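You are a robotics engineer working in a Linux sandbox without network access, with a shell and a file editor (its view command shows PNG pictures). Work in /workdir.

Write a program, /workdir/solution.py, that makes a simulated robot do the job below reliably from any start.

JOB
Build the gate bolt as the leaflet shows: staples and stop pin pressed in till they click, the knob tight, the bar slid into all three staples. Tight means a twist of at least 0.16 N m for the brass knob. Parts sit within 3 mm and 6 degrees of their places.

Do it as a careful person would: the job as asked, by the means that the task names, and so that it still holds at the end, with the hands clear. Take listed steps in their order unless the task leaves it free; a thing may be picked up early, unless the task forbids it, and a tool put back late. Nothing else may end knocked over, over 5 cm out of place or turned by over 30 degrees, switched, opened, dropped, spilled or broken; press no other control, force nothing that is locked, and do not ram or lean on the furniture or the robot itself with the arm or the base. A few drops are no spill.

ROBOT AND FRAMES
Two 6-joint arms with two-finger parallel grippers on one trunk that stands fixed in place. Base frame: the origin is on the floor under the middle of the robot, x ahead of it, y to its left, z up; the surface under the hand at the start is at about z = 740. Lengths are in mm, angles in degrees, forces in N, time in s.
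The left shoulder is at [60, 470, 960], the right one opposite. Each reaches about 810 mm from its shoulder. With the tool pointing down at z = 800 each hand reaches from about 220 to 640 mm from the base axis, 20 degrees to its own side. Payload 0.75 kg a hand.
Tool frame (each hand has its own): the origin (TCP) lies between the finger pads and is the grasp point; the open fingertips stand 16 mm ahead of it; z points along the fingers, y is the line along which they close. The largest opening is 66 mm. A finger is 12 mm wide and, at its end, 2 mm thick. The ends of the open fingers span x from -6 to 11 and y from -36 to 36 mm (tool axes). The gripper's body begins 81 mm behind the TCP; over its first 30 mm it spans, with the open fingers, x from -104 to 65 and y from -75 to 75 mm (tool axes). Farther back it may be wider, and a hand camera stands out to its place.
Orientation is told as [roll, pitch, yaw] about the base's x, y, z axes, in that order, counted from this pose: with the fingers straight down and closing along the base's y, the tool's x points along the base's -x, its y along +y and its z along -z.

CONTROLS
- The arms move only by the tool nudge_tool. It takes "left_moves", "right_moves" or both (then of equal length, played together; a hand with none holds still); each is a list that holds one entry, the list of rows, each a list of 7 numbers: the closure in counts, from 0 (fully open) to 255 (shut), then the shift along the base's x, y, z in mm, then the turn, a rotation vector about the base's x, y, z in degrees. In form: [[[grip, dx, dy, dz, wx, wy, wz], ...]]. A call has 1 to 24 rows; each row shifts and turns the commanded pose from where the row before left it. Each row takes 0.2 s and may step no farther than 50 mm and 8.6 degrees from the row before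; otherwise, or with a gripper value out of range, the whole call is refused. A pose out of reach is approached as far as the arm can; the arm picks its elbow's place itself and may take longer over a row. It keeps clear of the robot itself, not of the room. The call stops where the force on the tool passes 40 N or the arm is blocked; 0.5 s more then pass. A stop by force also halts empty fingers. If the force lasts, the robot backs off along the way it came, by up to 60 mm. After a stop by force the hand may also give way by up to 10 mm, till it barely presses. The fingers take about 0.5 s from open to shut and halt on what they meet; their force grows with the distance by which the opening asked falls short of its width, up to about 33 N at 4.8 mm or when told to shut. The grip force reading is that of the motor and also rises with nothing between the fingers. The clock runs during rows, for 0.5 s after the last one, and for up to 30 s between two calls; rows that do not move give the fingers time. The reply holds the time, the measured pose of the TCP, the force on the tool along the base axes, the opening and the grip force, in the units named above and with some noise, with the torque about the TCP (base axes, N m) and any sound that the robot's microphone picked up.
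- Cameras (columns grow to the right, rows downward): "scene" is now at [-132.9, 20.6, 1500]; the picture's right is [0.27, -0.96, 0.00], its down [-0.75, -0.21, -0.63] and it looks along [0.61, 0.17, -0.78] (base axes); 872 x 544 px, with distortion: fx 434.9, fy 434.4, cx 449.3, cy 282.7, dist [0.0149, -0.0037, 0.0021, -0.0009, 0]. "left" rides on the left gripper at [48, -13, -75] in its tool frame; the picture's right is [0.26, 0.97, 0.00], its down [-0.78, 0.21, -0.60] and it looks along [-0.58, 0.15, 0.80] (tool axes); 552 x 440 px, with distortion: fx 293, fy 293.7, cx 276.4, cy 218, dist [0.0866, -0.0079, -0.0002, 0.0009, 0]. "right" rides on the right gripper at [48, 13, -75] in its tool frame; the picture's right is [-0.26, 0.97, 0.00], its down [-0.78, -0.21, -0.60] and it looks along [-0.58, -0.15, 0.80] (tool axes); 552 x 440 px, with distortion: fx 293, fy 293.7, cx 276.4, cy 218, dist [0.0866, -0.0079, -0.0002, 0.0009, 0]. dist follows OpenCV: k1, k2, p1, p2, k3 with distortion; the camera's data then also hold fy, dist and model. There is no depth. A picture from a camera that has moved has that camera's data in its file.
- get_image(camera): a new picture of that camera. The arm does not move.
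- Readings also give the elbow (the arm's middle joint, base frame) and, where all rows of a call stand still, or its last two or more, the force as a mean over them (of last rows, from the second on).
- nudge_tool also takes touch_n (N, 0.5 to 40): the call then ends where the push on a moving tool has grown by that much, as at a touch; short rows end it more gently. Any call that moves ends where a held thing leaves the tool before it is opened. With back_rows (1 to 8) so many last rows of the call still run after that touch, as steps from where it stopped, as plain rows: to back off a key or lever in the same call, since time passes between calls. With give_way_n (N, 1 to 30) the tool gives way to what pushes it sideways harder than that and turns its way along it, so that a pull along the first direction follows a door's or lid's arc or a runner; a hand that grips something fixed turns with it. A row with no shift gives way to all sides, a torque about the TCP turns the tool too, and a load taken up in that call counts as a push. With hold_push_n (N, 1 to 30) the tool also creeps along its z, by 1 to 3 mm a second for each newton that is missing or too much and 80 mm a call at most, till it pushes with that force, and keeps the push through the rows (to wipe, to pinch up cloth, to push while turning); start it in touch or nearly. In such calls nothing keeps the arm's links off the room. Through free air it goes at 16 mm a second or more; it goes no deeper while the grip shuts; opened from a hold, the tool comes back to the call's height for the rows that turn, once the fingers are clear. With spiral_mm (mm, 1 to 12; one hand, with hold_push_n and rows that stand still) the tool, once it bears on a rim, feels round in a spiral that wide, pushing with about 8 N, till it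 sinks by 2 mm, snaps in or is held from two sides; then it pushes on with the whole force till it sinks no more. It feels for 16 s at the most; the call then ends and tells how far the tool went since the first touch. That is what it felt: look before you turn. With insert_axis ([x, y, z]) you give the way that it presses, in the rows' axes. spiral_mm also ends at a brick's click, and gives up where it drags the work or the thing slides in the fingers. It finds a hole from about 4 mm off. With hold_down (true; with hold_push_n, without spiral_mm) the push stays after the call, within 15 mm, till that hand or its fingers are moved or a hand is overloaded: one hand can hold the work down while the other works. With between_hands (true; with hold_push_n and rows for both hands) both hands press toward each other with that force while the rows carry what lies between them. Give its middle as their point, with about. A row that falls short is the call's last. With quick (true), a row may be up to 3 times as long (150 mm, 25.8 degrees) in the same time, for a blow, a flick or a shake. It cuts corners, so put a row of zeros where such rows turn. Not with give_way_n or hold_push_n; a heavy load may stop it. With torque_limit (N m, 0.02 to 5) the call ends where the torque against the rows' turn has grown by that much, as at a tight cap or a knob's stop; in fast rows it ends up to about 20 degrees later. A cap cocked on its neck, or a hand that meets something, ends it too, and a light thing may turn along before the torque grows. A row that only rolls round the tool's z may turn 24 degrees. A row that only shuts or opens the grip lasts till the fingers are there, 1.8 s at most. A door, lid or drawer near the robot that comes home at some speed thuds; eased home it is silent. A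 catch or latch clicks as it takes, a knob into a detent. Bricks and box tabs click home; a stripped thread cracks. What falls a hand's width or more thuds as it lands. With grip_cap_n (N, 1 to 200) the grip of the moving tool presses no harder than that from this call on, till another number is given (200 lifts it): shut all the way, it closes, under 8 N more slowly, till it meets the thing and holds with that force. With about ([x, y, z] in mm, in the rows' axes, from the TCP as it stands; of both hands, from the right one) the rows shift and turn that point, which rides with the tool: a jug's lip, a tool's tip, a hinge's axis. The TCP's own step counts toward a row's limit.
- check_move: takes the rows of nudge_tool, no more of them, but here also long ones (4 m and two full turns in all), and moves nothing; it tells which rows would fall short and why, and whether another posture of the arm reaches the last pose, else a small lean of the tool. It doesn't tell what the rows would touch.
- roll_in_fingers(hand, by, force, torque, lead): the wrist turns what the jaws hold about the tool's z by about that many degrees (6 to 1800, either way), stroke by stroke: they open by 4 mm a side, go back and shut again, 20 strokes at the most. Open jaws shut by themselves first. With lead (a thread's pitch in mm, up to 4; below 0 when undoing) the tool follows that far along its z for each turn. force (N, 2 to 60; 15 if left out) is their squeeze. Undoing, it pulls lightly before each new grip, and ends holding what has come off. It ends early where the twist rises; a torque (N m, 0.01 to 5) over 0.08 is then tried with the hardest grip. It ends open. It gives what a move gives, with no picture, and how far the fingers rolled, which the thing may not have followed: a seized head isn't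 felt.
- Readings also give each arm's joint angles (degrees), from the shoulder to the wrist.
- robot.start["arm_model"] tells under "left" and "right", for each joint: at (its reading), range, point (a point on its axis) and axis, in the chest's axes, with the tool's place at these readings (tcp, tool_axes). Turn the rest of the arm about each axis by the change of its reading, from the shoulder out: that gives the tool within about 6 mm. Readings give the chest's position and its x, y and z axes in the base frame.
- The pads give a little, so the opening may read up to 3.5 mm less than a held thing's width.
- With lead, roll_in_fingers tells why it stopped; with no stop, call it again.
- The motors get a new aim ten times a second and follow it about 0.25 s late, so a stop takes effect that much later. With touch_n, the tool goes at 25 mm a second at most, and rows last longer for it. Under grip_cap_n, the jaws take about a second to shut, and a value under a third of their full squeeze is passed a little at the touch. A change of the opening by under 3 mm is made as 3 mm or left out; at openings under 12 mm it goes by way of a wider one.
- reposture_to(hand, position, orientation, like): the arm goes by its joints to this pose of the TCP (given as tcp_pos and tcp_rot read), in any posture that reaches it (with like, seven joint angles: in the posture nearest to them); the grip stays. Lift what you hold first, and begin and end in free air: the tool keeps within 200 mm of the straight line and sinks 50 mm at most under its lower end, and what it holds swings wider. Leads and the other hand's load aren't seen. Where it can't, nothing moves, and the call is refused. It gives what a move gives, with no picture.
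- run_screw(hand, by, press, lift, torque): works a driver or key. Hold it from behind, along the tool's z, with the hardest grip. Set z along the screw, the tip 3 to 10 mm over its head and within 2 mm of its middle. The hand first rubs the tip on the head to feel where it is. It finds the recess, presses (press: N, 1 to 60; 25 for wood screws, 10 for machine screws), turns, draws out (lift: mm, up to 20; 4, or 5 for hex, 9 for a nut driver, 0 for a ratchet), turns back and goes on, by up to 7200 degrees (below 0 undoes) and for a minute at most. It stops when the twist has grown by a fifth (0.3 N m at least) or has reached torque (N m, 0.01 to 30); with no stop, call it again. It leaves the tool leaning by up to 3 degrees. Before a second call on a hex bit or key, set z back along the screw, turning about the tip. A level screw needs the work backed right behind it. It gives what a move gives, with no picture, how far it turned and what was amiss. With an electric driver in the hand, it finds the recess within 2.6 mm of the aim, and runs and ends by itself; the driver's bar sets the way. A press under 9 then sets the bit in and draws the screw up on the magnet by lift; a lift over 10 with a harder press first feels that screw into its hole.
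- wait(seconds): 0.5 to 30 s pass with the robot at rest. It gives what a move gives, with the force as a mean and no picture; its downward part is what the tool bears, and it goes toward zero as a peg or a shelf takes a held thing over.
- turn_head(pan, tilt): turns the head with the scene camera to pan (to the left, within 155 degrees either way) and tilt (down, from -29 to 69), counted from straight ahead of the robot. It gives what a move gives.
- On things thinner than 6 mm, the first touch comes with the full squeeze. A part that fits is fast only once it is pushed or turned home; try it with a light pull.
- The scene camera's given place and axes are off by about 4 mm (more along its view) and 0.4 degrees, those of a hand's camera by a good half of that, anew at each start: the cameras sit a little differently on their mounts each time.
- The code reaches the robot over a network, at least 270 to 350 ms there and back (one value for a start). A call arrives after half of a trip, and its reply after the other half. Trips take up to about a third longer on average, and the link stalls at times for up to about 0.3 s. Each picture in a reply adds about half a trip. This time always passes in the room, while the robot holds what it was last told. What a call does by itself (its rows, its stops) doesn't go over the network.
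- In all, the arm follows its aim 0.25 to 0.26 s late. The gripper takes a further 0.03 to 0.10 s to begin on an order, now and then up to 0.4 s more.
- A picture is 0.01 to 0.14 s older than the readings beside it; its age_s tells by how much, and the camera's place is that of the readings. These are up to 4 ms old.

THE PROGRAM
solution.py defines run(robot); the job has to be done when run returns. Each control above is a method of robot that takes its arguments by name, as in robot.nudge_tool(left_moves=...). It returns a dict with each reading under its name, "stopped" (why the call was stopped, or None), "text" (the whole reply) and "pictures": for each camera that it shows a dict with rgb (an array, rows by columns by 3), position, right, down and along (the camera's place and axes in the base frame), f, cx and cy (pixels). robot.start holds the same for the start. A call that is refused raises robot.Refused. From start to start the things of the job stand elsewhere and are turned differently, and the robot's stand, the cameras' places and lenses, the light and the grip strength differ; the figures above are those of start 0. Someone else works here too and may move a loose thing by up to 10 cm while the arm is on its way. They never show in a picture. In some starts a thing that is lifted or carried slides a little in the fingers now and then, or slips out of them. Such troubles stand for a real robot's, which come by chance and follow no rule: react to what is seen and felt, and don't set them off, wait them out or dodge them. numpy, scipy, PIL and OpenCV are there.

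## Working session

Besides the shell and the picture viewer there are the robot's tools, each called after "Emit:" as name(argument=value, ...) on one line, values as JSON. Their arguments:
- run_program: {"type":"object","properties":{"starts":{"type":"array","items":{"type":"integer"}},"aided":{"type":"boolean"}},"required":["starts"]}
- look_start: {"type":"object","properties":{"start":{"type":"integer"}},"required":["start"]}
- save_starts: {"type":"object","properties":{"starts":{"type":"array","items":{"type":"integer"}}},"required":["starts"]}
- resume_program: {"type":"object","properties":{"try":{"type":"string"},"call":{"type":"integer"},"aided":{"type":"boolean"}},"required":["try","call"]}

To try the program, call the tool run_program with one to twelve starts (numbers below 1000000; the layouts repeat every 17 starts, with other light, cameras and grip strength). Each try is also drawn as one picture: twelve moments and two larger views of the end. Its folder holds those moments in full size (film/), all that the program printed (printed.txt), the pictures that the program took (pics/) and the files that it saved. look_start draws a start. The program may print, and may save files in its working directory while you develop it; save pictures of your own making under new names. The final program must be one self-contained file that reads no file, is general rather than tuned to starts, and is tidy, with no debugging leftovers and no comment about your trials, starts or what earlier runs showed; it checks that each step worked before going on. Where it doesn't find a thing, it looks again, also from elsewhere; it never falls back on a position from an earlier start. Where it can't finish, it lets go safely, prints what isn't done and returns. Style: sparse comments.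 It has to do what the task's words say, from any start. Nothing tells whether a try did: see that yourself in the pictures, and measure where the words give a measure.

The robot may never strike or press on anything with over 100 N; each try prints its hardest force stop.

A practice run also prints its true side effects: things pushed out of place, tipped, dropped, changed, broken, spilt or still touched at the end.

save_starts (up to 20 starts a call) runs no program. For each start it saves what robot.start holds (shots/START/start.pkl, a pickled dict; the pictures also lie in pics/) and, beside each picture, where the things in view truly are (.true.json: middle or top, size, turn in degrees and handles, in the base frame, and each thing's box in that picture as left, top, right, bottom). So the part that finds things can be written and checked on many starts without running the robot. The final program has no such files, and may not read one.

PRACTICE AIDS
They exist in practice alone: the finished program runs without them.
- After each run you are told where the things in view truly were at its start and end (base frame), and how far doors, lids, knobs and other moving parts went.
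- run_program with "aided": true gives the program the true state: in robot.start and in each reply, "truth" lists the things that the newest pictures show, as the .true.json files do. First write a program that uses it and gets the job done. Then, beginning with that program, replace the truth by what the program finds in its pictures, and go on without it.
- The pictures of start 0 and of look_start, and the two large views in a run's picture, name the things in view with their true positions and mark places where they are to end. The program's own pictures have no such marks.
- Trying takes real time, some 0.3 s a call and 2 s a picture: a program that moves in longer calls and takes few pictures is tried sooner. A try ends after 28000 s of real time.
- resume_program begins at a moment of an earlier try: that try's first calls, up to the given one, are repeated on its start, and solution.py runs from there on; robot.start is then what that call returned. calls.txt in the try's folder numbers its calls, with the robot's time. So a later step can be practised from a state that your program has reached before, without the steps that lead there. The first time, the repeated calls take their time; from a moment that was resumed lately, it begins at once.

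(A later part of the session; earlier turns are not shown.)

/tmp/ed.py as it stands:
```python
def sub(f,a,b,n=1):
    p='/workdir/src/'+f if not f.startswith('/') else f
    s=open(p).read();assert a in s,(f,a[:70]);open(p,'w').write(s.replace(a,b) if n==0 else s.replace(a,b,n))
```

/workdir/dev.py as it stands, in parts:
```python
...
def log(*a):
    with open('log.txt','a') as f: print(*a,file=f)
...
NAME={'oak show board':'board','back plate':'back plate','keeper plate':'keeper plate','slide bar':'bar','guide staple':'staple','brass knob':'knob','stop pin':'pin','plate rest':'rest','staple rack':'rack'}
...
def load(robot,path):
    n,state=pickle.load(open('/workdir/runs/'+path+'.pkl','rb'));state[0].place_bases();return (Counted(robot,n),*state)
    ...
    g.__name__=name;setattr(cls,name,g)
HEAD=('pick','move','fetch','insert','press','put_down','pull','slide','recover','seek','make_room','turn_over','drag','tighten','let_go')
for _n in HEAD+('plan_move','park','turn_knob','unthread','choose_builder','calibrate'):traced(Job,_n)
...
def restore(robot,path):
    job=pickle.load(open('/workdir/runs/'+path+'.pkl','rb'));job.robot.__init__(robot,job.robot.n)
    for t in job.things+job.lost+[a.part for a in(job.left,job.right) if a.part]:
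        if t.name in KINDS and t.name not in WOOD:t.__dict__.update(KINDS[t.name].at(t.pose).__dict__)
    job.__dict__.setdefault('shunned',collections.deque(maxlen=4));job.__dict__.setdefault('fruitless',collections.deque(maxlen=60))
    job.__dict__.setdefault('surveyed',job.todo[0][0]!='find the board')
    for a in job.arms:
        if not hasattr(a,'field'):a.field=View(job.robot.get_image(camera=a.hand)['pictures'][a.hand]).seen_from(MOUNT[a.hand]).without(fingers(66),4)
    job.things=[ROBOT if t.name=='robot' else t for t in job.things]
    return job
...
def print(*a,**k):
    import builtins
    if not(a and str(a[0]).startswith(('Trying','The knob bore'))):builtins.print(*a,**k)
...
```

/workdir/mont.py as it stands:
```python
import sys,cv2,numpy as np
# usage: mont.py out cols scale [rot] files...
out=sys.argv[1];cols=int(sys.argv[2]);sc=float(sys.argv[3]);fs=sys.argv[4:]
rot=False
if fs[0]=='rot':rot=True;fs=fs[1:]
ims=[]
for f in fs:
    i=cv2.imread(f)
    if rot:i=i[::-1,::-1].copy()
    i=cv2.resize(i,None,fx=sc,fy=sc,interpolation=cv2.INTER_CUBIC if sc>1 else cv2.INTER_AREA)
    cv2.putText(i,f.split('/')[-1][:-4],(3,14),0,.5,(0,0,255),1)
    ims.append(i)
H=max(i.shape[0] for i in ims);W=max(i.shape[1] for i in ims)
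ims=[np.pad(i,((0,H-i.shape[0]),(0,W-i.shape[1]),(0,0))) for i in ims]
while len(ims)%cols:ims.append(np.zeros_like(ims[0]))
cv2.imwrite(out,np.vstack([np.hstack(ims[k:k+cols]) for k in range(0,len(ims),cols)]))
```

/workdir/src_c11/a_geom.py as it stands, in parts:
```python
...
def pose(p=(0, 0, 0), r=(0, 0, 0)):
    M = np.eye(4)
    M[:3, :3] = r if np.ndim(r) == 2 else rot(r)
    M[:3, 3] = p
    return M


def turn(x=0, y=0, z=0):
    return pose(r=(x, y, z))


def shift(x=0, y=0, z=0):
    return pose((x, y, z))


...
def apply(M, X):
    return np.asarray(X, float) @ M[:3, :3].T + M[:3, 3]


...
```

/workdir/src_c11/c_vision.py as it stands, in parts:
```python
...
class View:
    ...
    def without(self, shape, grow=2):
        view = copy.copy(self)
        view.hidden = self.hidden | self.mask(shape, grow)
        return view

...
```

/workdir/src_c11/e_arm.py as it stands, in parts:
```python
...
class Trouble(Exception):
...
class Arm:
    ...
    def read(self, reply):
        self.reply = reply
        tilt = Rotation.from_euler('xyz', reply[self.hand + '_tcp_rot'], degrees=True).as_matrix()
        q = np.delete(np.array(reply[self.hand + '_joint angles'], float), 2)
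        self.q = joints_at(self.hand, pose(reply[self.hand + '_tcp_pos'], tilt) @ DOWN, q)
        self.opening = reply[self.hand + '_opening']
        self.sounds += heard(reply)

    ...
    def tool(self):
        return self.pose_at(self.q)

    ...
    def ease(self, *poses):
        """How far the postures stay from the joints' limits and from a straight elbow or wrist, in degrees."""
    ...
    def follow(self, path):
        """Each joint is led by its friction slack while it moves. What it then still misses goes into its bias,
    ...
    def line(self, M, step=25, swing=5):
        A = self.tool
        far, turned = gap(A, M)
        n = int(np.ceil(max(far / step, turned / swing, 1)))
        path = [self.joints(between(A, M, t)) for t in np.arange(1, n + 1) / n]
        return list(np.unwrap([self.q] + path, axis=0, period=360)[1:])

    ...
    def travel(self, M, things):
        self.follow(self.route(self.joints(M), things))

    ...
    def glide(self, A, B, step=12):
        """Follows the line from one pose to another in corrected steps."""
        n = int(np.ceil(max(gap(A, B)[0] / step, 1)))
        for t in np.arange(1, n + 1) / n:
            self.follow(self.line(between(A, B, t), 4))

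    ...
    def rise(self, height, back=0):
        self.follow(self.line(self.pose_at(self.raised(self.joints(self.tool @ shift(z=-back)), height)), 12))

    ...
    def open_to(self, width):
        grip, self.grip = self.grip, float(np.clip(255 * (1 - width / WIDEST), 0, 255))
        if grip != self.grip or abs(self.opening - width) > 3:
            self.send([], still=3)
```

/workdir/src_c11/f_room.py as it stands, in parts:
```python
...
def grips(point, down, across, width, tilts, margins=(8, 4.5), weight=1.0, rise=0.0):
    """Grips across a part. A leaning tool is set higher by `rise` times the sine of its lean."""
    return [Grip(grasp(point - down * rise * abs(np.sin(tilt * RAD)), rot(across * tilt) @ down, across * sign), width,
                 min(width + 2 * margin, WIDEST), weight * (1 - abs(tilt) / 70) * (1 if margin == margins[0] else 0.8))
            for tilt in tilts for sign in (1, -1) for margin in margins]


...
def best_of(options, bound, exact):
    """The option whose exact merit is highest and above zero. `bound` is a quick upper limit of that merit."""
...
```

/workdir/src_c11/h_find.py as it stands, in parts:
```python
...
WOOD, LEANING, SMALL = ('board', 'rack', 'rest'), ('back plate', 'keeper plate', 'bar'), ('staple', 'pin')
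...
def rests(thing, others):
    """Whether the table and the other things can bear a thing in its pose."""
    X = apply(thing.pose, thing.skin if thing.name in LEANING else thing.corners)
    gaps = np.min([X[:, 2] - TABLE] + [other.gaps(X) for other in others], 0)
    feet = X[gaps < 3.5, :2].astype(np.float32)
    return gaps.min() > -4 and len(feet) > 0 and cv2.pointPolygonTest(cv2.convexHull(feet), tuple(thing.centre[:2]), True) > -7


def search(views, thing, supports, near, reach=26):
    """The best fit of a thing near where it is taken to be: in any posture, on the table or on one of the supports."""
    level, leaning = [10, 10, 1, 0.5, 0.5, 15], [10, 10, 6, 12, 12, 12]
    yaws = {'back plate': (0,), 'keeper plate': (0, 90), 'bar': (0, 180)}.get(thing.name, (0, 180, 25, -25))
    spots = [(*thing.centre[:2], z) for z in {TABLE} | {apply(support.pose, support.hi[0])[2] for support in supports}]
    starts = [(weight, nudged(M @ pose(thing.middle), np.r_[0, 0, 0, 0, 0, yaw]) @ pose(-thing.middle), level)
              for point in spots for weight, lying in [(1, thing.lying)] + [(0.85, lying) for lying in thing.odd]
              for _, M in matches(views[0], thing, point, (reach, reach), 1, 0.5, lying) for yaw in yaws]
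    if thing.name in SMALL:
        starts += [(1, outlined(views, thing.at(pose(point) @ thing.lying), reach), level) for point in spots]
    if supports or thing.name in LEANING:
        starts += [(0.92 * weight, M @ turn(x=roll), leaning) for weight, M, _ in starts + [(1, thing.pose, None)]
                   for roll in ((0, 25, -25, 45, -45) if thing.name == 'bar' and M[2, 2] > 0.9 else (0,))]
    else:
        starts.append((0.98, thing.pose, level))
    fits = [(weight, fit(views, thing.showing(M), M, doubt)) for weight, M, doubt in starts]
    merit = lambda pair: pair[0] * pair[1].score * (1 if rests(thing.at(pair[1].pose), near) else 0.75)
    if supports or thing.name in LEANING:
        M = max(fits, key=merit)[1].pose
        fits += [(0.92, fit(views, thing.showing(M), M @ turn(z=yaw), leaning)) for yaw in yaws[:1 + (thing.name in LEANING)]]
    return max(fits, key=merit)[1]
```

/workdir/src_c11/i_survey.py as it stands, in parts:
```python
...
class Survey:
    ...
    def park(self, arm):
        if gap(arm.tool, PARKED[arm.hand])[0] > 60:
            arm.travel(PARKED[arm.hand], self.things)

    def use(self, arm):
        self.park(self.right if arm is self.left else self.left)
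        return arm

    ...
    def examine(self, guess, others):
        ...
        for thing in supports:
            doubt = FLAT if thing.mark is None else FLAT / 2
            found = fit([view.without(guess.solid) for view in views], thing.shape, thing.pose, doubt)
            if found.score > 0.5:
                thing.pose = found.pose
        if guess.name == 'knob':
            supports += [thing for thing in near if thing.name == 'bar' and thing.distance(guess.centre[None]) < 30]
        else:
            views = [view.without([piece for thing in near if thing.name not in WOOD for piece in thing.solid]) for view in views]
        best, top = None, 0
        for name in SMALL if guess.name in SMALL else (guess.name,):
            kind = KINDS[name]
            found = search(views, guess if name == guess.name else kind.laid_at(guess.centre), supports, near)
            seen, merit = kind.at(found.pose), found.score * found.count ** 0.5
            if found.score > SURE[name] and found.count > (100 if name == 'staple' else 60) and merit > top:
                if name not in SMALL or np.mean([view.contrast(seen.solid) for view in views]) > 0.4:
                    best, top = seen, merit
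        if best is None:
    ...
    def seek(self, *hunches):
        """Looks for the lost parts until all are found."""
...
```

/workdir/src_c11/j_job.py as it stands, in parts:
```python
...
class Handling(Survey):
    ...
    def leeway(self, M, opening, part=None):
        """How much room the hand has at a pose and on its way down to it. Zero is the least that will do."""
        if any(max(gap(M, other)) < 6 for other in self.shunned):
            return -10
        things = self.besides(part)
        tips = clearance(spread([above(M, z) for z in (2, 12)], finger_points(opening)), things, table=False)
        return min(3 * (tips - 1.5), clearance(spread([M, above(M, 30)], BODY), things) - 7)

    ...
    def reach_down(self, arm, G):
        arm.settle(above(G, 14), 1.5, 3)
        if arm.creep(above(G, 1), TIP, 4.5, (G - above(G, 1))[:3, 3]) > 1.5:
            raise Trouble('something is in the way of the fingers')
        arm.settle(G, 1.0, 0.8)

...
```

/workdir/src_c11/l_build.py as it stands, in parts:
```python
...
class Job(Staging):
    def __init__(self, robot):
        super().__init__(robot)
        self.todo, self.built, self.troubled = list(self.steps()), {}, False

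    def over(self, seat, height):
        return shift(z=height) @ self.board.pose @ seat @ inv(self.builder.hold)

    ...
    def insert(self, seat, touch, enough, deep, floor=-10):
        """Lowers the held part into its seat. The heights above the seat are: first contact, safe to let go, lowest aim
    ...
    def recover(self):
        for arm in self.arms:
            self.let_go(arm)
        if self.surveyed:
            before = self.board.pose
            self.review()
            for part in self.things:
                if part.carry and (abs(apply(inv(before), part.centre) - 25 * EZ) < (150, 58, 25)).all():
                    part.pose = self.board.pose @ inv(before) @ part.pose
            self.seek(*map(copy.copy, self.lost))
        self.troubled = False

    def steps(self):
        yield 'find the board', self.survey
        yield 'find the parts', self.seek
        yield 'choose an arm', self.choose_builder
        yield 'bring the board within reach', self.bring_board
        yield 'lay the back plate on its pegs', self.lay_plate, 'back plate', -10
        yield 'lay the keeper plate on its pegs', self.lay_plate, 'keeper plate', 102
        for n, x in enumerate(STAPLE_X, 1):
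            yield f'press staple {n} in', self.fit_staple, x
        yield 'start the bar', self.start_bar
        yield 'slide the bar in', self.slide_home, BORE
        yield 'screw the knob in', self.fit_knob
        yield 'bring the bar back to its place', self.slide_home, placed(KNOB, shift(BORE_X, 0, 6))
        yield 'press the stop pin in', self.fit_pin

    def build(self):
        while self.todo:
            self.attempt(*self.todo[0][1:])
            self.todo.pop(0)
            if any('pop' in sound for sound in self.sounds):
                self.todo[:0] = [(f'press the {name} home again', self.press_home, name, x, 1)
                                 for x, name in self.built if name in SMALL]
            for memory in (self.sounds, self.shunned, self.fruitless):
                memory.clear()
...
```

View /workdir/v/a.png

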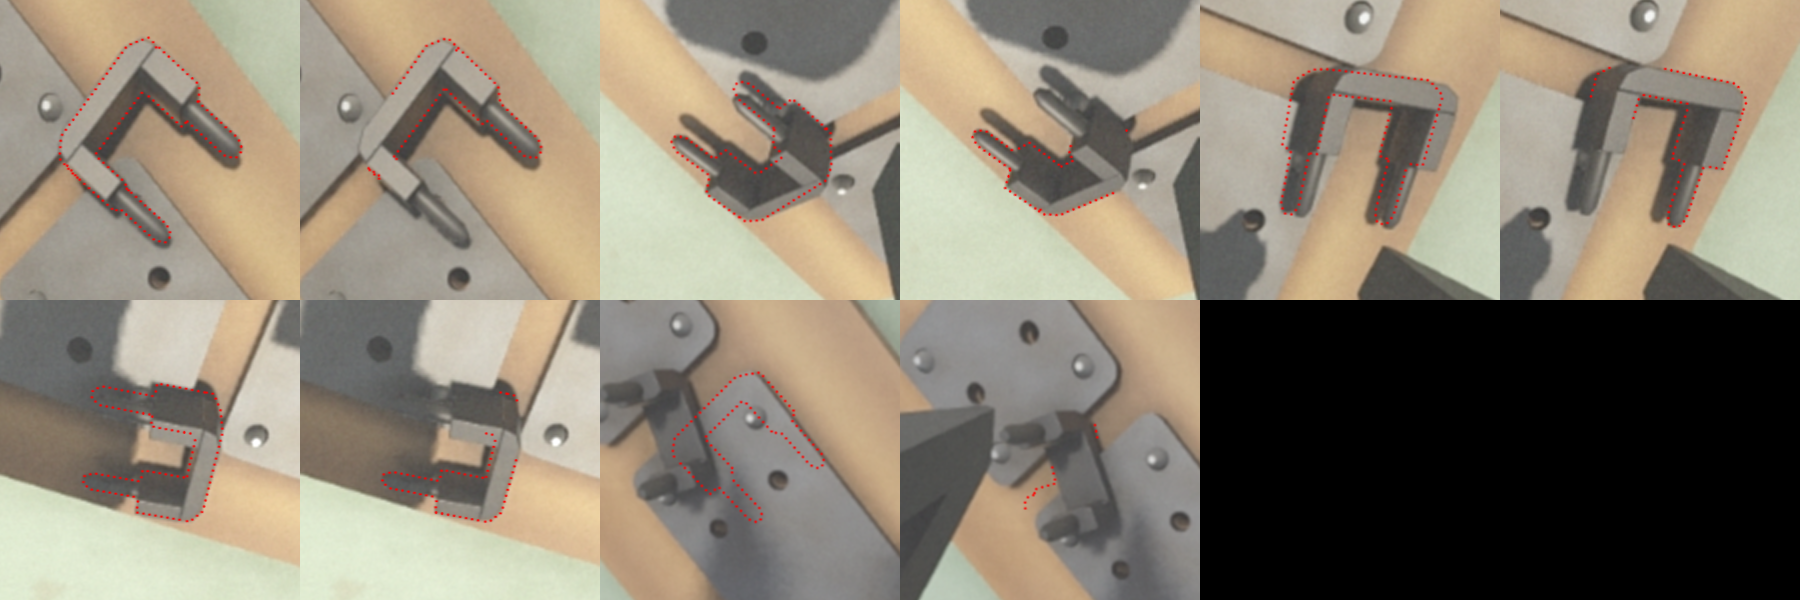

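```bash
cd /tmp && cat > /tmp/e11.py <<'E'
from ed import sub
sub('i_survey.py',"""            views = [view.without([piece for thing in near if thing.name not in WOOD for piece in thing.solid]) for view in views]
""","""            steel = [piece for thing in near for piece in thing.solid
                     if thing.name not in WOOD or (guess.name in SMALL and piece[1] == 'metal')]
            views = [view.without(steel) for view in views]
""",1)
sub('h_find.py',"""    merit = lambda pair: pair[0] * pair[1].score * (1 if rests(thing.at(pair[1].pose), near) else 0.75)
""","""
    def merit(pair):
        weight, found = pair
        return weight * found.score * min(found.count, 70) * (1 if rests(thing.at(found.pose), near) else 0.75)

""",1)
sub('l_build.py',"""            self.seek(*map(copy.copy, self.lost))
        self.troubled = False
""","""            try:
                self.seek(*map(copy.copy, self.lost))
            except Trouble:
                if self.built and any(part.name in SMALL for part in self.lost):
                    self.wipe()
                raise
        self.troubled = False

    def wipe(self):
        \"\"\"Steel does not show on steel, so whatever may lie on the plates is pushed off them, to each side in turn.\"\"\"
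        arm, self.wiping = self.use(self.builder), -self.wiping
        way = self.wiping * self.board.pose[:3, 1]
        path = lambda G: [pose(way * d) @ G for d in range(0, 81, 10)]
        arm.open_to(0)
        for x in np.linspace(-77.5, 124.5, 10):
            options = [grip for across in (way, np.cross(EZ, way))
                       for grip in grips(apply(self.board.pose, (x, 0, 12)) - 33 * way, -EZ, across, 0, LEANS[:7], (0,))]
            grip = best_of(options, lambda grip: grip.weight * min(arm.ease(*path(grip.pose)[::4]), 10),
                           lambda grip: grip.weight * min(self.leeway(G, 0) for G in path(grip.pose)))
            if grip:
                arm.travel(shift(z=25) @ grip.pose, self.things)
                with contextlib.suppress(Trouble):
                    self.reach_down(arm, grip.pose)
                    arm.glide(*path(grip.pose)[::8])
                arm.rise(25)
""",1)
sub('l_build.py',"self.todo, self.built, self.troubled = list(self.steps()), {}, False","self.todo, self.built, self.troubled, self.wiping = list(self.steps()), {}, False, 1",1)
E
cat /tmp/ed.py; python3 /tmp/e11.py && cd /workdir && python3 - <<'E'
import re
s=open('dev.py').read()
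s=s.replace("HEAD=('pick',","HEAD=('wipe','pick',")
s=s.replace("job.__dict__.setdefault('surveyed'","job.__dict__.setdefault('wiping',1);job.__dict__.setdefault('surveyed'")
s+='''
_insert=Job.insert
def _ins(job,seat,*a,**k):
    J=TR.get('onplate');arm=job.builder
    if J and arm.part.name=='staple' and TR['job_step'] not in J['done']:
        J['done'].add(TR['job_step']);B=job.board;r=J['rng']
        off=pose(B.pose[:3,:3]@[r.uniform(-22,22),r.uniform(-14,14),0])
        arm.travel(off@job.over(seat,r.uniform(28,44)),job.things)
        where=apply(inv(B.pose)@arm.tool@arm.hold,arm.part.middle)
        arm.open_to(arm.opening+14);arm.follow(arm.line(shift(z=25)@arm.tool));arm.open_to(0)
        where_is(job,'INJECT %s at %s'%(arm.part.name,where.round()));raise Trouble('injected drop')
    return _insert(job,seat,*a,**k)
Job.insert=_ins
def where_is(job,tag):
    r=job.robot.get_image(camera='scene');B=job.board
    log(tag,job.robot.n,'truth',[(NAME[t['name']],apply(inv(B.pose),t['centre']).round().tolist(),t['tilt']) for t in r.get('truth',[]) if NAME.get(t['name']) in('staple','board') and norm(apply(inv(B.pose),t['centre'])[:2]/[200,130])<1.3])
_wipe=Job.wipe
def _wp(job):
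    _wipe(job);job.park(job.builder);where_is(job,'WIPED')
Job.wipe=_wp
def onplate(robot):
    TR['onplate']=dict(done=set(),rng=np.random.default_rng(int(os.getcwd().split('start')[-1])));TR['patience']=22
'''
open('dev.py','w').write(s)
E
printf "import sys;sys.path.insert(0,'/workdir')\nfrom dev import *\ndef run(robot):onplate(robot);go(robot,None,'press staple 3 in')\n" > solution.py; python3 smoke.py; python3 /tmp/lint.py
cat > /tmp/w2.py <<'E'
import sys;sys.path.insert(0,'/workdir')
from dev import *
for s in(106,107,111,112):
    job=pickle.load(open(f'runs/055_start{s}/ck_end.pkl','rb'));job.wiping=1;arm=job.builder;job.shunned.clear()
    way=job.board.pose[:3,1];path=lambda G:[pose(way*d)@G for d in range(0,81,10)];t=time.time();o=[]
    for x in np.linspace(-77.5,124.5,10):
        options=[g for across in(way,np.cross(EZ,way)) for g in grips(apply(job.board.pose,(x,0,12))-33*way,-EZ,across,0,LEANS[:7],(0,))]
        g=best_of(options,lambda g:g.weight*min(arm.ease(*path(g.pose)[::4]),10),lambda g:g.weight*min(job.leeway(G,0) for G in path(g.pose)))
        o.append(g and ([i for i,h in enumerate(options) if h is g][0],round(float(min(job.leeway(G,0) for G in path(g.pose))),1)))
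    print(s,list(job.built),o,round(time.time()-t,1))
E
python3 /tmp/w2.py
```

```text
def sub(f,a,b,n=1):
    p='/workdir/src/'+f if not f.startswith('/') else f
    s=open(p).read();assert a in s,(f,a[:70]);open(p,'w').write(s.replace(a,b) if n==0 else s.replace(a,b,n))
unused globals ['run']
unused methods []
unused attrs set()
2163 lines {120: 52, 130: 0, 140: 0, 150: 0}
106 [(np.float64(-10.0), 'back plate'), (np.float64(102.0), 'keeper plate'), (np.float64(-55.0), 'staple')] [(0, 11.7), None, (0, 20.4), (0, 22.5), (0, 22.5), (1, 22.5), (4, 8.6), (5, 14.8), (8, 16.5), (22, 5.8)] 2.0
107 [(np.float64(-10.0), 'back plate'), (np.float64(102.0), 'keeper plate'), (np.float64(-55.0), 'staple')] [(18, 8.6), None, (18, 18.7), (18, 19.4), (18, 19.4), (18, 19.4), (18, 8.6), (18, 8.7), (18, 19.4), (18, 8.7)] 1.0
111 [(np.float64(-10.0), 'back plate'), (np.float64(102.0), 'keeper plate'), (np.float64(-55.0), 'staple')] [(0, 11.7), None, (0, 20.5), (0, 22.5), (0, 22.5), (15, 22.5), (5, 8.7), (19, 8.7), (19, 19.4), (23, 5.8)] 1.6
112 [(np.float64(-10.0), 'back plate'), (np.float64(102.0), 'keeper plate'), (np.float64(-55.0), 'staple'), (np.float64(35.0), 'staple')] [(0, 11.7), None, (0, 20.5), (0, 22.5), (0, 15.4), None, (15, 11.7), (4, 14.8), (19, 19.4), (22, 5.8)] 2.4Traceback (most recent call last):
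  File "/workdir/smoke.py", line 14, in <module>
    try:runpy.run_path('/workdir/solution.py')['run'](R())
        ~~~~~~~~~~~~~~~~~~~~~~~~~~~~~~~~~~~~~~~~~~~~~^^^^^
  File "/workdir/solution.py", line 3, in run
    def run(robot):onplate(robot);go(robot,None,'press staple 3 in')
                   ~~~~~~~^^^^^^^
  File "/workdir/dev.py", line 241, in onplate
    TR['onplate']=dict(done=set(),rng=np.random.default_rng(int(os.getcwd().split('start')[-1])));TR['patience']=22
                                                            ~~~^^^^^^^^^^^^^^^^^^^^^^^^^^^^^^^^
ValueError: invalid literal for int() with base 10: '/tmp/smoke'
```

Emit:
run_program(starts=[114,115,116,117,118,119,120,121], aided=true)

```text
start 114: the program ran to its end; ended at 2123 s after 992 calls; force stops 0; side effects: none; picture: runs/056_start114/film.png
truly, at the start (base frame, mm): oak show board middle [559.0, 133.0, 758.0], turned 79.0 degrees; back plate middle [410.0, 581.0, 756.0], turned -171.0 degrees; keeper plate middle [356.0, 268.0, 742.0], turned -4.0 degrees; slide bar middle [530.0, 403.0, 746.0], turned -101.0 degrees; guide staple middle [348.0, 109.0, 747.0], turned -176.0 degrees; guide staple middle [386.0, -277.0, 747.0], turned -37.0 degrees; guide staple middle [325.0, -108.0, 747.0], turned -84.0 degrees; brass knob middle [302.0, -51.0, 753.0], turned 60.0 degrees; stop pin middle [450.0, -75.0, 748.0], turned 16.0 degrees; plate rest middle [358.0, 495.0, 747.0], turned -91.0 degrees; staple rack middle [370.0, -80.0, 752.0], turned -90.0 degrees
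truly, at the end (base frame, mm): oak show board middle [538.0, 259.0, 758.0], turned 60.0 degrees; back plate middle [533.0, 250.0, 770.0], turned -120.0 degrees; keeper plate middle [590.0, 347.0, 770.0], turned 60.0 degrees; slide bar middle [466.0, 400.0, 746.0], turned -120.0 degrees; guide staple middle [511.0, 211.0, 774.0], turned -119.0 degrees; guide staple middle [590.0, 347.0, 774.0], turned -120.0 degrees; guide staple middle [556.0, 289.0, 774.0], turned 59.0 degrees; brass knob middle [302.0, -51.0, 753.0], turned 60.0 degrees; stop pin middle [450.0, -75.0, 748.0], turned 16.0 degrees; plate rest middle [358.0, 495.0, 747.0], turned -91.0 degrees
BUILT

start 115: the program ran to its end; ended at 2855 s after 1287 calls; force stops 0; side effects: none; picture: runs/056_start115/film.png
truly, at the start (base frame, mm): oak show board middle [617.0, 202.0, 758.0], turned -89.0 degrees; back plate middle [420.0, 537.0, 756.0], turned -147.0 degrees; keeper plate middle [336.0, 312.0, 742.0], turned -140.0 degrees; slide bar middle [445.0, 275.0, 746.0], turned 62.0 degrees; guide staple middle [374.0, -242.0, 747.0], turned 94.0 degrees; guide staple middle [298.0, 204.0, 747.0], turned 110.0 degrees; guide staple middle [345.0, 131.0, 747.0], turned 34.0 degrees; brass knob middle [434.0, -168.0, 753.0], turned -138.0 degrees; stop pin middle [535.0, -27.0, 748.0], turned 93.0 degrees; staple rack middle [399.0, -62.0, 752.0], turned -96.0 degrees; plate rest middle [431.0, 539.0, 747.0], turned -71.0 degrees
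truly, at the end (base frame, mm): oak show board middle [546.0, 273.0, 758.0], turned -58.0 degrees; back plate middle [541.0, 281.0, 770.0], turned 122.0 degrees; keeper plate middle [601.0, 187.0, 770.0], turned -58.0 degrees; slide bar middle [405.0, 199.0, 746.0], turned 91.0 degrees; guide staple middle [600.0, 186.0, 774.0], turned -58.0 degrees; guide staple middle [517.0, 320.0, 774.0], turned 122.0 degrees; guide staple middle [565.0, 243.0, 774.0], turned 122.0 degrees; brass knob middle [434.0, -168.0, 753.0], turned -138.0 degrees; stop pin middle [535.0, -27.0, 748.0], turned 93.0 degrees; plate rest middle [431.0, 539.0, 747.0], turned -71.0 degrees
BUILT

start 116: the program ran to its end; ended at 2914 s after 1276 calls; force stops 0; side effects: none; picture: runs/056_start116/film.png
truly, at the start (base frame, mm): oak show board middle [511.0, -42.0, 758.0], turned -95.0 degrees; back plate middle [339.0, -6.0, 742.0], turned -122.0 degrees; keeper plate middle [581.0, 233.0, 742.0], turned 152.0 degrees; slide bar middle [351.0, 284.0, 760.0], turned -91.0 degrees; guide staple middle [564.0, -299.0, 747.0], turned 172.0 degrees; guide staple middle [293.0, -302.0, 747.0], turned 124.0 degrees; guide staple middle [296.0, -144.0, 747.0], turned 161.0 degrees; brass knob middle [438.0, -255.0, 753.0], turned 69.0 degrees; stop pin middle [390.0, -118.0, 748.0], turned 118.0 degrees; staple rack middle [370.0, -280.0, 752.0], turned -90.0 degrees; plate rest middle [362.0, 242.0, 747.0], turned -85.0 degrees
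truly, at the end (base frame, mm): oak show board middle [513.0, 388.0, 758.0], turned -94.0 degrees; back plate middle [514.0, 398.0, 770.0], turned 86.0 degrees; keeper plate middle [506.0, 286.0, 770.0], turned -94.0 degrees; slide bar middle [357.0, 285.0, 756.0], turned -85.0 degrees; guide staple middle [505.0, 286.0, 774.0], turned -95.0 degrees; guide staple middle [510.0, 353.0, 774.0], turned 85.0 degrees; guide staple middle [517.0, 442.0, 774.0], turned 86.0 degrees; brass knob middle [438.0, -255.0, 753.0], turned 69.0 degrees; stop pin middle [390.0, -118.0, 748.0], turned 118.0 degrees; staple rack middle [370.0, -280.0, 752.0], turned -90.0 degrees; plate rest middle [362.0, 243.0, 747.0], turned -85.0 degrees
BUILT

start 117: the program ran to its end; ended at 2696 s after 1195 calls; force stops 0; side effects: none; picture: runs/056_start117/film.png
truly, at the start (base frame, mm): oak show board middle [566.0, -16.0, 758.0], turned -91.0 degrees; back plate middle [368.0, 379.0, 753.0], turned 49.0 degrees; keeper plate middle [345.0, 174.0, 756.0], turned -176.0 degrees; slide bar middle [593.0, 228.0, 746.0], turned -154.0 degrees; guide staple middle [295.0, -233.0, 747.0], turned 68.0 degrees; guide staple middle [376.0, 41.0, 747.0], turned -43.0 degrees; guide staple middle [458.0, 5.0, 747.0], turned 140.0 degrees; brass knob middle [358.0, -79.0, 753.0], turned 65.0 degrees; stop pin middle [475.0, -229.0, 748.0], turned -83.0 degrees; staple rack middle [370.0, -280.0, 752.0], turned -90.0 degrees; plate rest middle [370.0, 238.0, 747.0], turned -99.0 degrees
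truly, at the end (base frame, mm): oak show board middle [531.0, 266.0, 758.0], turned -97.0 degrees; back plate middle [532.0, 276.0, 770.0], turned -97.0 degrees; keeper plate middle [518.0, 165.0, 770.0], turned 83.0 degrees; slide bar middle [583.0, 478.0, 746.0], turned -1.0 degrees; guide staple middle [519.0, 165.0, 774.0], turned -97.0 degrees; guide staple middle [538.0, 321.0, 774.0], turned 83.0 degrees; guide staple middle [527.0, 231.0, 774.0], turned -97.0 degrees; brass knob middle [358.0, -79.0, 753.0], turned 65.0 degrees; stop pin middle [475.0, -229.0, 748.0], turned -83.0 degrees; staple rack middle [370.0, -280.0, 752.0], turned -90.0 degrees; plate rest middle [369.0, 239.0, 747.0], turned -99.0 degrees
BUILT

start 118: the program ran to its end; ended at 3664 s after 1699 calls; force stops 0; side effects: none; picture: runs/056_start118/film.png
truly, at the start (base frame, mm): oak show board middle [590.0, -94.0, 758.0], turned 107.0 degrees; back plate middle [507.0, 357.0, 756.0], turned 96.0 degrees; keeper plate middle [503.0, 173.0, 756.0], turned -54.0 degrees; slide bar middle [326.0, 74.0, 746.0], turned -108.0 degrees; guide staple middle [448.0, -44.0, 747.0], turned -85.0 degrees; guide staple middle [308.0, -97.0, 747.0], turned 122.0 degrees; guide staple middle [569.0, -315.0, 747.0], turned -81.0 degrees; brass knob middle [383.0, -130.0, 753.0], turned 22.0 degrees; stop pin middle [467.0, -168.0, 748.0], turned -15.0 degrees; staple rack middle [353.0, -271.0, 752.0], turned -93.0 degrees; plate rest middle [507.0, 240.0, 747.0], turned -71.0 degrees
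truly, at the end (base frame, mm): oak show board middle [542.0, -284.0, 758.0], turned 80.0 degrees; back plate middle [540.0, -293.0, 770.0], turned 80.0 degrees; keeper plate middle [560.0, -183.0, 770.0], turned 80.0 degrees; slide bar middle [326.0, 74.0, 746.0], turned -108.0 degrees; guide staple middle [548.0, -249.0, 774.0], turned -101.0 degrees; guide staple middle [532.0, -338.0, 774.0], turned -101.0 degrees; guide staple middle [559.0, -183.0, 774.0], turned 80.0 degrees; brass knob middle [383.0, -130.0, 753.0], turned 22.0 degrees; stop pin middle [467.0, -171.0, 748.0], turned -110.0 degrees; staple rack middle [353.0, -271.0, 752.0], turned -93.0 degrees
BUILT

start 119: the program ran to its end; ended at 2123 s after 972 calls; force stops 0; side effects: none; picture: runs/056_start119/film.png
truly, at the start (base frame, mm): oak show board middle [558.0, 98.0, 758.0], turned -86.0 degrees; back plate middle [403.0, 539.0, 753.0], turned 66.0 degrees; keeper plate middle [351.0, 354.0, 757.0], turned 44.0 degrees; slide bar middle [515.0, 417.0, 754.0], turned -168.0 degrees; guide staple middle [357.0, 183.0, 747.0], turned 163.0 degrees; guide staple middle [573.0, -258.0, 747.0], turned 4.0 degrees; guide staple middle [314.0, 8.0, 747.0], turned -56.0 degrees; brass knob middle [302.0, -158.0, 753.0], turned -145.0 degrees; stop pin middle [343.0, -347.0, 748.0], turned -60.0 degrees; staple rack middle [370.0, -180.0, 752.0], turned -90.0 degrees; plate rest middle [381.0, 389.0, 747.0], turned -72.0 degrees
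truly, at the end (base frame, mm): oak show board middle [486.0, 183.0, 758.0], turned -120.0 degrees; back plate middle [491.0, 191.0, 770.0], turned -120.0 degrees; keeper plate middle [434.0, 95.0, 770.0], turned 60.0 degrees; slide bar middle [515.0, 417.0, 754.0], turned -168.0 degrees; guide staple middle [513.0, 230.0, 774.0], turned -121.0 degrees; guide staple middle [434.0, 95.0, 774.0], turned -121.0 degrees; guide staple middle [468.0, 152.0, 774.0], turned -120.0 degrees; brass knob middle [302.0, -158.0, 753.0], turned -145.0 degrees; stop pin middle [343.0, -347.0, 748.0], turned -60.0 degrees; plate rest middle [381.0, 389.0, 747.0], turned -72.0 degrees; staple rack middle [370.0, -180.0, 752.0], turned -90.0 degrees
BUILT

start 120: the program ran to its end; ended at 1726 s after 774 calls; force stops 0; side effects: none; picture: runs/056_start120/film.png
truly, at the start (base frame, mm): oak show board middle [617.0, 75.0, 758.0], turned 93.0 degrees; back plate middle [386.0, 53.0, 742.0], turned -88.0 degrees; keeper plate middle [338.0, 427.0, 752.0], turned 43.0 degrees; slide bar middle [601.0, 393.0, 746.0], turned 49.0 degrees; guide staple middle [393.0, -456.0, 747.0], turned -49.0 degrees; guide staple middle [475.0, -156.0, 747.0], turned 56.0 degrees; guide staple middle [481.0, -55.0, 747.0], turned 140.0 degrees; brass knob middle [312.0, -34.0, 753.0], turned -157.0 degrees; stop pin middle [321.0, -304.0, 748.0], turned 81.0 degrees; staple rack middle [370.0, -230.0, 752.0], turned -90.0 degrees; plate rest middle [398.0, 363.0, 747.0], turned -110.0 degrees
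truly, at the end (base frame, mm): oak show board middle [529.0, 260.0, 758.0], turned 59.0 degrees; back plate middle [524.0, 252.0, 770.0], turned -121.0 degrees; keeper plate middle [582.0, 347.0, 770.0], turned -121.0 degrees; slide bar middle [581.0, 460.0, 746.0], turned -30.0 degrees; guide staple middle [393.0, -456.0, 747.0], turned -49.0 degrees; guide staple middle [475.0, -156.0, 747.0], turned 56.0 degrees; guide staple middle [585.0, 221.0, 757.0], turned -31.0 degrees; brass knob middle [312.0, -34.0, 753.0], turned -157.0 degrees; stop pin middle [321.0, -304.0, 748.0], turned 81.0 degrees; plate rest middle [398.0, 363.0, 747.0], turned -110.0 degrees; staple rack middle [370.0, -230.0, 752.0], turned -90.0 degrees
GAVE UP press staple 1 in it went wrong too often

start 121: the program ran to its end; ended at 2703 s after 1174 calls; force stops 0; side effects: none; picture: runs/056_start121/film.png
truly, at the start (base frame, mm): oak show board middle [556.0, -43.0, 758.0], turned -104.0 degrees; back plate middle [608.0, 263.0, 742.0], turned -127.0 degrees; keeper plate middle [461.0, 340.0, 756.0], turned 52.0 degrees; slide bar middle [367.0, 10.0, 746.0], turned -49.0 degrees; guide staple middle [619.0, -275.0, 747.0], turned 34.0 degrees; guide staple middle [373.0, -108.0, 747.0], turned -127.0 degrees; guide staple middle [302.0, -325.0, 747.0], turned 12.0 degrees; brass knob middle [316.0, -144.0, 753.0], turned 93.0 degrees; stop pin middle [576.0, -272.0, 748.0], turned -49.0 degrees; plate rest middle [381.0, 267.0, 747.0], turned -105.0 degrees; staple rack middle [370.0, -280.0, 752.0], turned -90.0 degrees
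truly, at the end (base frame, mm): oak show board middle [528.0, 253.0, 758.0], turned -101.0 degrees; back plate middle [530.0, 263.0, 770.0], turned -101.0 degrees; keeper plate middle [509.0, 153.0, 770.0], turned 79.0 degrees; slide bar middle [367.0, 10.0, 746.0], turned -49.0 degrees; guide staple middle [510.0, 153.0, 774.0], turned 80.0 degrees; guide staple middle [539.0, 307.0, 774.0], turned 79.0 degrees; guide staple middle [522.0, 219.0, 774.0], turned -101.0 degrees; brass knob middle [316.0, -144.0, 753.0], turned 93.0 degrees; stop pin middle [576.0, -272.0, 748.0], turned -49.0 degrees; staple rack middle [370.0, -280.0, 752.0], turned -90.0 degrees; plate rest middle [380.0, 268.0, 747.0], turned -106.0 degrees
BUILT
```

```bash
cd /workdir; for s in 114 115 116 117 118 119 120 121; do echo == $s; grep -E 'INJECT|WIPED|TROUBLE|> drag|pop|nowhere' runs/056_start$s/log.txt | grep -v 'injected drop' | grep -v 'recover =>' | sed "s/('board'[^)]*),* *//; s/('staple', \[[-0-9., ]*, 6.0\], 0),* *//g; s/the \(left\|right\) arm was stopped: stopped in row [0-9]* ([a-z ]*): //; s/; the commanded.*//; s/^ *//" | cut -c1-130; done
```

```text
== 114
INJECT staple at [-53.  -9.  39.] 323 truth [('staple', [-36.0, -28.0, 7.0], 91)]
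INJECT staple at [35.  4. 42.] 481 truth [('staple', [54.0, 7.0, 12.0], 88)]
486-560 seek => !! the staple is nowhere to be seen  cpu16.5
WIPED 713 truth [('staple', [-50.0, -7.0, 5.0], 0), ('staple', [61.0, -61.0, 7.0], 90)]
INJECT staple at [95. 20. 29.] 886 truth [('staple', [144.0, 34.0, 17.0], 180), ]
== 115
INJECT staple at [-48.  -7.  34.] 310 truth [('staple', [-79.0, -24.0, 10.0], 93)]
314-426 seek => !! the staple is nowhere to be seen  cpu48.6
WIPED 596 truth [('staple', [-77.0, -100.0, -21.0], 90)]
INJECT staple at [ 42. -25.  22.] 736 truth [('staple', [57.0, -28.0, 10.0], 87)]
TROUBLE 775 press_staple_2_in the staple has swung too far in the fingers
INJECT staple at [104.  -3.  34.] 929 truth [('staple', [46.0, -1.0, 21.0], 129), ]
934-1048 seek => !! the staple is nowhere to be seen  cpu38.5
WIPED 1186 truth [('staple', [70.0, 81.0, 9.0], 70), ]
== 116
INJECT staple at [-74.   3.  39.] 333 truth [('staple', [6.0, -94.0, -21.0], 90)]
INJECT staple at [53.  6. 47.] 493 truth [('staple', [53.0, -82.0, -11.0], 180), ('staple', [-52.0, -7.0, 7.0], 0)]
514 > drag staple[439 346 757]
536 > drag staple[442 347 757]
559 > drag staple[441 347 757]
578 > drag staple[441 347 758]
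TROUBLE 614 press_staple_2_in the held thing left the tool
630 > drag staple[440 340 756]
654 > drag staple[442 340 757]
688 > drag staple[440 341 757]
705 > drag staple[442 340 757]
724 > drag staple[440 340 756]
745 > drag staple[441 340 758]
761 > drag staple[441 340 758]
779 > drag staple[440 340 757]
TROUBLE 792 press_staple_2_in there is no good grip on the staple
INJECT staple at [84.  5. 41.] 932 truth [('staple', [103.0, -1.0, 12.0], 90), ]
936-1011 seek => !! the staple is nowhere to be seen  cpu14.7
WIPED 1145 truth [('staple', [128.0, -76.0, -11.0], 180), ]
TROUBLE 1204 press_staple_3_in the held thing left the tool
== 117
INJECT staple at [-51. -22.  31.] 297 truth [('staple', [-36.0, -28.0, 10.0], 85), ('staple', [208.0, -68.0, -21.0], 90)]
INJECT staple at [15. -8. 25.] 414 truth [('staple', [41.0, -9.0, 12.0], 76)]
418-490 seek => !! the staple is nowhere to be seen  cpu17.8
WIPED 657 truth [('staple', [29.0, -83.0, -12.0], 90)]
TROUBLE 697 press_staple_2_in the staple has moved
INJECT staple at [112.  -1.  46.] 849 truth [('staple', [117.0, -1.0, 22.0], 0), ]
854-931 seek => !! the staple is nowhere to be seen  cpu19.3
WIPED 1062 truth [('staple', [167.0, 20.0, -11.0], 180), ]
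== 118
TROUBLE 179 lay_the_back_plate_on_its_pegs the held thing left the tool
TROUBLE 287 lay_the_keeper_plate_on_its_pegs the held thing left the tool
TROUBLE 340 lay_the_keeper_plate_on_its_pegs the held thing left the tool
INJECT staple at [-41.  10.  30.] 459 truth [('staple', [-21.0, 9.0, 12.0], 90)]
463-534 seek => !! the staple is nowhere to be seen  cpu13.4
WIPED 706 truth [('staple', [4.0, -69.0, -11.0], 17)]
INJECT staple at [15. -1. 22.] 902 truth [('staple', [12.0, -2.0, 21.0], 0)]
907-977 seek => !! the staple is nowhere to be seen  cpu14.7
WIPED 1141 truth [('staple', [29.0, -23.0, 10.0], 75)]
1144-1239 seek => !! the staple is nowhere to be seen  cpu31.0
WIPED 1396 truth [('staple', [18.0, -94.0, -21.0], 90)]
INJECT staple at [109.  20.  33.] 1577 truth [('staple', [111.0, 127.0, -23.0], 90)]
== 119
TROUBLE 142 lay_the_back_plate_on_its_pegs the back plate has moved
TROUBLE 205 lay_the_keeper_plate_on_its_pegs the held thing left the tool
INJECT staple at [-33.   2.  41.] 307 truth [('staple', [-64.0, -53.0, 17.0], 180), ('staple', [239.0, -61.0, -22.0], 90)]
INJECT staple at [21.  4. 31.] 463 truth [('staple', [8.0, 5.0, 12.0], 90)]
467-565 seek => !! the staple is nowhere to be seen  cpu34.5
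WIPED 719 truth [('staple', [-4.0, -86.0, -12.0], 180)]
INJECT staple at [104. -24.  35.] 864 truth [('staple', [70.0, -44.0, 7.0], 91), ]
== 120
TROUBLE 134 bring_the_board_within_reach the grip on the peg failed
INJECT staple at [-44.   1.  28.] 309 truth [('staple', [-24.0, 2.0, 12.0], 90)]
313-406 seek => !! the staple is nowhere to be seen  cpu28.6
WIPED 587 truth [('staple', [-5.0, -68.0, -11.0], 17)]
TROUBLE 618 press_staple_1_in the grip on the staple failed
TROUBLE 640 press_staple_1_in the grip on the staple failed
TROUBLE 661 press_staple_1_in the grip on the staple failed
TROUBLE 682 press_staple_1_in the grip on the staple failed
TROUBLE 703 press_staple_1_in the grip on the staple failed
TROUBLE 723 press_staple_1_in the grip on the staple failed
TROUBLE 746 press_staple_1_in the grip on the staple failed
TROUBLE 769 press_staple_1_in the grip on the staple failed
== 121
TROUBLE 251 lay_the_keeper_plate_on_its_pegs the held thing left the tool
INJECT staple at [-51. -18.  40.] 361 truth [('staple', [-3.0, -84.0, -9.0], 80)]
INJECT staple at [38. -9. 42.] 485 truth [('staple', [87.0, -78.0, -11.0], 90)]
TROUBLE 511 press_staple_2_in the held thing left the tool
TROUBLE 627 press_staple_3_in the held thing left the tool
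INJECT staple at [ 91. -15.  25.] 697 truth [('staple', [98.0, -18.0, 10.0], 74), ]
720-811 seek => !! the staple is nowhere to be seen  cpu44.4
711-811 fetch => !! the staple is nowhere to be seen  cpu49.4
TROUBLE 811 press_staple_3_in the staple is nowhere to be seen
815-898 seek => !! the staple is nowhere to be seen  cpu24.5
WIPED 1045 truth [('staple', [118.0, -70.0, -11.0], 180), ]
TROUBLE 1110 press_staple_3_in the held thing left the tool
```

```bash
cd /workdir && W=170 ./L 056_start120 'send|travel' | sed -n '/WIPED/,$p' | sed -n '1,75p' | grep -v 'let_go\|fit\[[369]\]\|fit\[3[0-9]\]'; ls runs/056_start120/f06[0-4]*; ls runs/056_start116/f05[0-6]*
```

```text
WIPED 587 truth [('board', [-1.0, -0.0, -10.0], 0), ('staple', [-5.0, -68.0, -11.0], 17)]
309-587 recover => !! the staple is nowhere to be seen cpu31.9
587 > recover
  589-590 review 
  590 > seek staple[508 222 747]
    590-591 open_to 66 o=66.0 
    594-598 examine staple[584 222 747] => staple[583 226 771] cpu5.8
        fit[5]x77 s=0.64 n=172 d= [-3.4 -3.1 11.9 -4.5 1.8 -2. ]
        fit[2]x77 s=0.52 n=105 d= [ 0. -0.1 -0.7 -3.5 1.7 0.1]
  590-598 seek cpu6.6
587-598 recover cpu7.3
598 > fetch staple[583 226 771] (@[-55. 0. 5.],@[-55. 0. 5.]) (@[-55. 0. 5.],@[-55. 0. 5.])
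  598-602 examine staple[583 226 771] => staple[583 226 773] cpu5.8
      fit[5]x77 s=0.62 n=152 d= [-0. 0.2 0.7 -1.4 0.7 -0.1]
      fit[2]x77 s=0.44 n=95 d= [-0.7 -3. -1.9 -1.1 8.1 -0.4]
  602 > move staple[583 226 773] (grip(z[ 0.77 0. -0.64],o48,w1.00),grip(z[ 0.77 0. -0.64],o41,w0.80))
    602-602 plan_move staple[583 226 773] (grip(z[ 0.77 0. -0.64],o48,w1.00),grip(z[ 0.77 0. -0.64],o41,w0.80)) () => (left,grip(z[ 0.16 -0.21 0.96],o49,w0.21),@[ 4.6 -1.
    602 > pick left staple[583 226 773] grip(z[ 0.16 -0.21 0.96],o49,w0.21) @[ 4.6 -1.3 21.3]
      602-603 open_to 48.62 o=48.9 
      606-606 confirm View staple[583 226 773] 
          fit[5]x1 s=0.35 n=109 d= [ 4.3 -2. 0. 0. -0. -1.9]
      606-608 settle @[582.8 225.8 812.4] 1.50 3 miss [ 0.4 -0.3 0.6 0. 0. -0.3] F[-6.7, 2.3, -0.7] 
      608-613 creep @[582.8 225.8 799.4] [ 3.5 0. 16.2] 4.50 [ 0. 0. -1.] => -2.26 miss [ 0.4 -0.6 2.1 -0.3 -0.2 0. ] F[2.6, -1.3, -0.4] 
      613-617 settle @[582.8 225.8 798.4] 1.00 0.80 miss [ 0.6 -0.8 0.4 -0.3 -0.2 -0.2] F[-6.7, 3.6, -0.4] 
      617-618 open_to 0 o=0.0 
    602-618 pick => !! the grip on the staple failed 
  602-618 move => !! the grip on the staple failed cpu3.7
598-618 fetch => !! the grip on the staple failed cpu9.6
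TROUBLE 618 press_staple_1_in the grip on the staple failed
618 > recover
  621-623 review 
  623 > seek
  623-623 seek 
618-623 recover 
623 > fetch staple[583 226 773] (@[-55. 0. 5.],@[-55. 0. 5.]) (@[-55. 0. 5.],@[-55. 0. 5.])
    623-624 open_to 66 o=66.0 
  623-628 examine staple[583 226 773] => staple[582 229 778] cpu6.1
      fit[5]x77 s=0.61 n=165 d= [-0.3 1.2 0.6 -9.9 -2.1 -3. ]
      fit[2]x77 s=0.47 n=99 d= [-0.1 -0.3 -0.6 3.5 -2.9 0.8]
  628 > move staple[582 229 778] (grip(z[ 0.77 0. -0.64],o48,w1.00),grip(z[ 0.77 0. -0.64],o41,w0.80))
    628-628 plan_move staple[582 229 778] (grip(z[ 0.77 0. -0.64],o48,w1.00),grip(z[ 0.77 0. -0.64],o41,w0.80)) () => (left,grip(z[ 0.05 -0.29 0.96],o50,w0.20),@[ 4.9 -1.
    628 > pick left staple[582 229 778] grip(z[ 0.05 -0.29 0.96],o50,w0.20) @[ 4.9 -1.9 22.4]
      628-629 open_to 50.35 o=50.1 
      632-632 confirm View staple[582 229 778] 
          fit[5]x1 s=0.35 n=100 d= [ 1.8 -1.6 0. 0. -0. -2.5]
      632-634 settle @[582.5 228.7 818.3] 1.50 3 miss [-0.8 0.1 -0.3 0.1 0.5 -0.1] F[-0.4, 0.6, -1.2] 
      634-639 creep @[582.5 228.7 805.3] [ 3.5 0. 16.2] 4.50 [ 0. 0. -1.] => -0.50 miss [-0.1 0.4 0.4 -0.1 0. 0.2] F[0.4, 0.6, -0.4] 
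      639-639 settle @[582.5 228.7 804.3] 1.00 0.80 miss [-0.1 0.4 -0.6 -0.1 0. 0.2] F[0.4, 0.6, -0.4] 
      639-640 open_to 0 o=0.0 
    628-640 pick => !! the grip on the staple failed 
  628-640 move => !! the grip on the staple failed cpu4.7
623-640 fetch => !! the grip on the staple failed cpu10.8
TROUBLE 640 press_staple_1_in the grip on the staple failed
640 > recover
runs/056_start120/f0602_examine0.jpg
runs/056_start120/f0602_examine1.jpg
runs/056_start120/f0606_confirm0.jpg
runs/056_start120/f0623_review0.jpg
runs/056_start120/f0628_examine0.jpg
runs/056_start120/f0628_examine1.jpg
runs/056_start120/f0632_confirm0.jpg
runs/056_start120/f0645_review0.jpg
runs/056_start116/f0506_examine0.jpg
runs/056_start116/f0506_examine1.jpg
runs/056_start116/f0514_examine0.jpg
runs/056_start116/f0514_examine1.jpg
runs/056_start116/f0536_examine0.jpg
runs/056_start116/f0536_examine1.jpg
runs/056_start116/f0559_examine0.jpg
runs/056_start116/f0559_examine1.jpg
```

```bash
cd /workdir && python3 mont.py v/a.png 4 0.6 runs/056_start120/f0602_examine[01].jpg runs/056_start120/f0628_examine[01].jpg runs/056_start116/f0514_examine[01].jpg runs/056_start116/f0559_examine[01].jpg
```

```text
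(no output)
```

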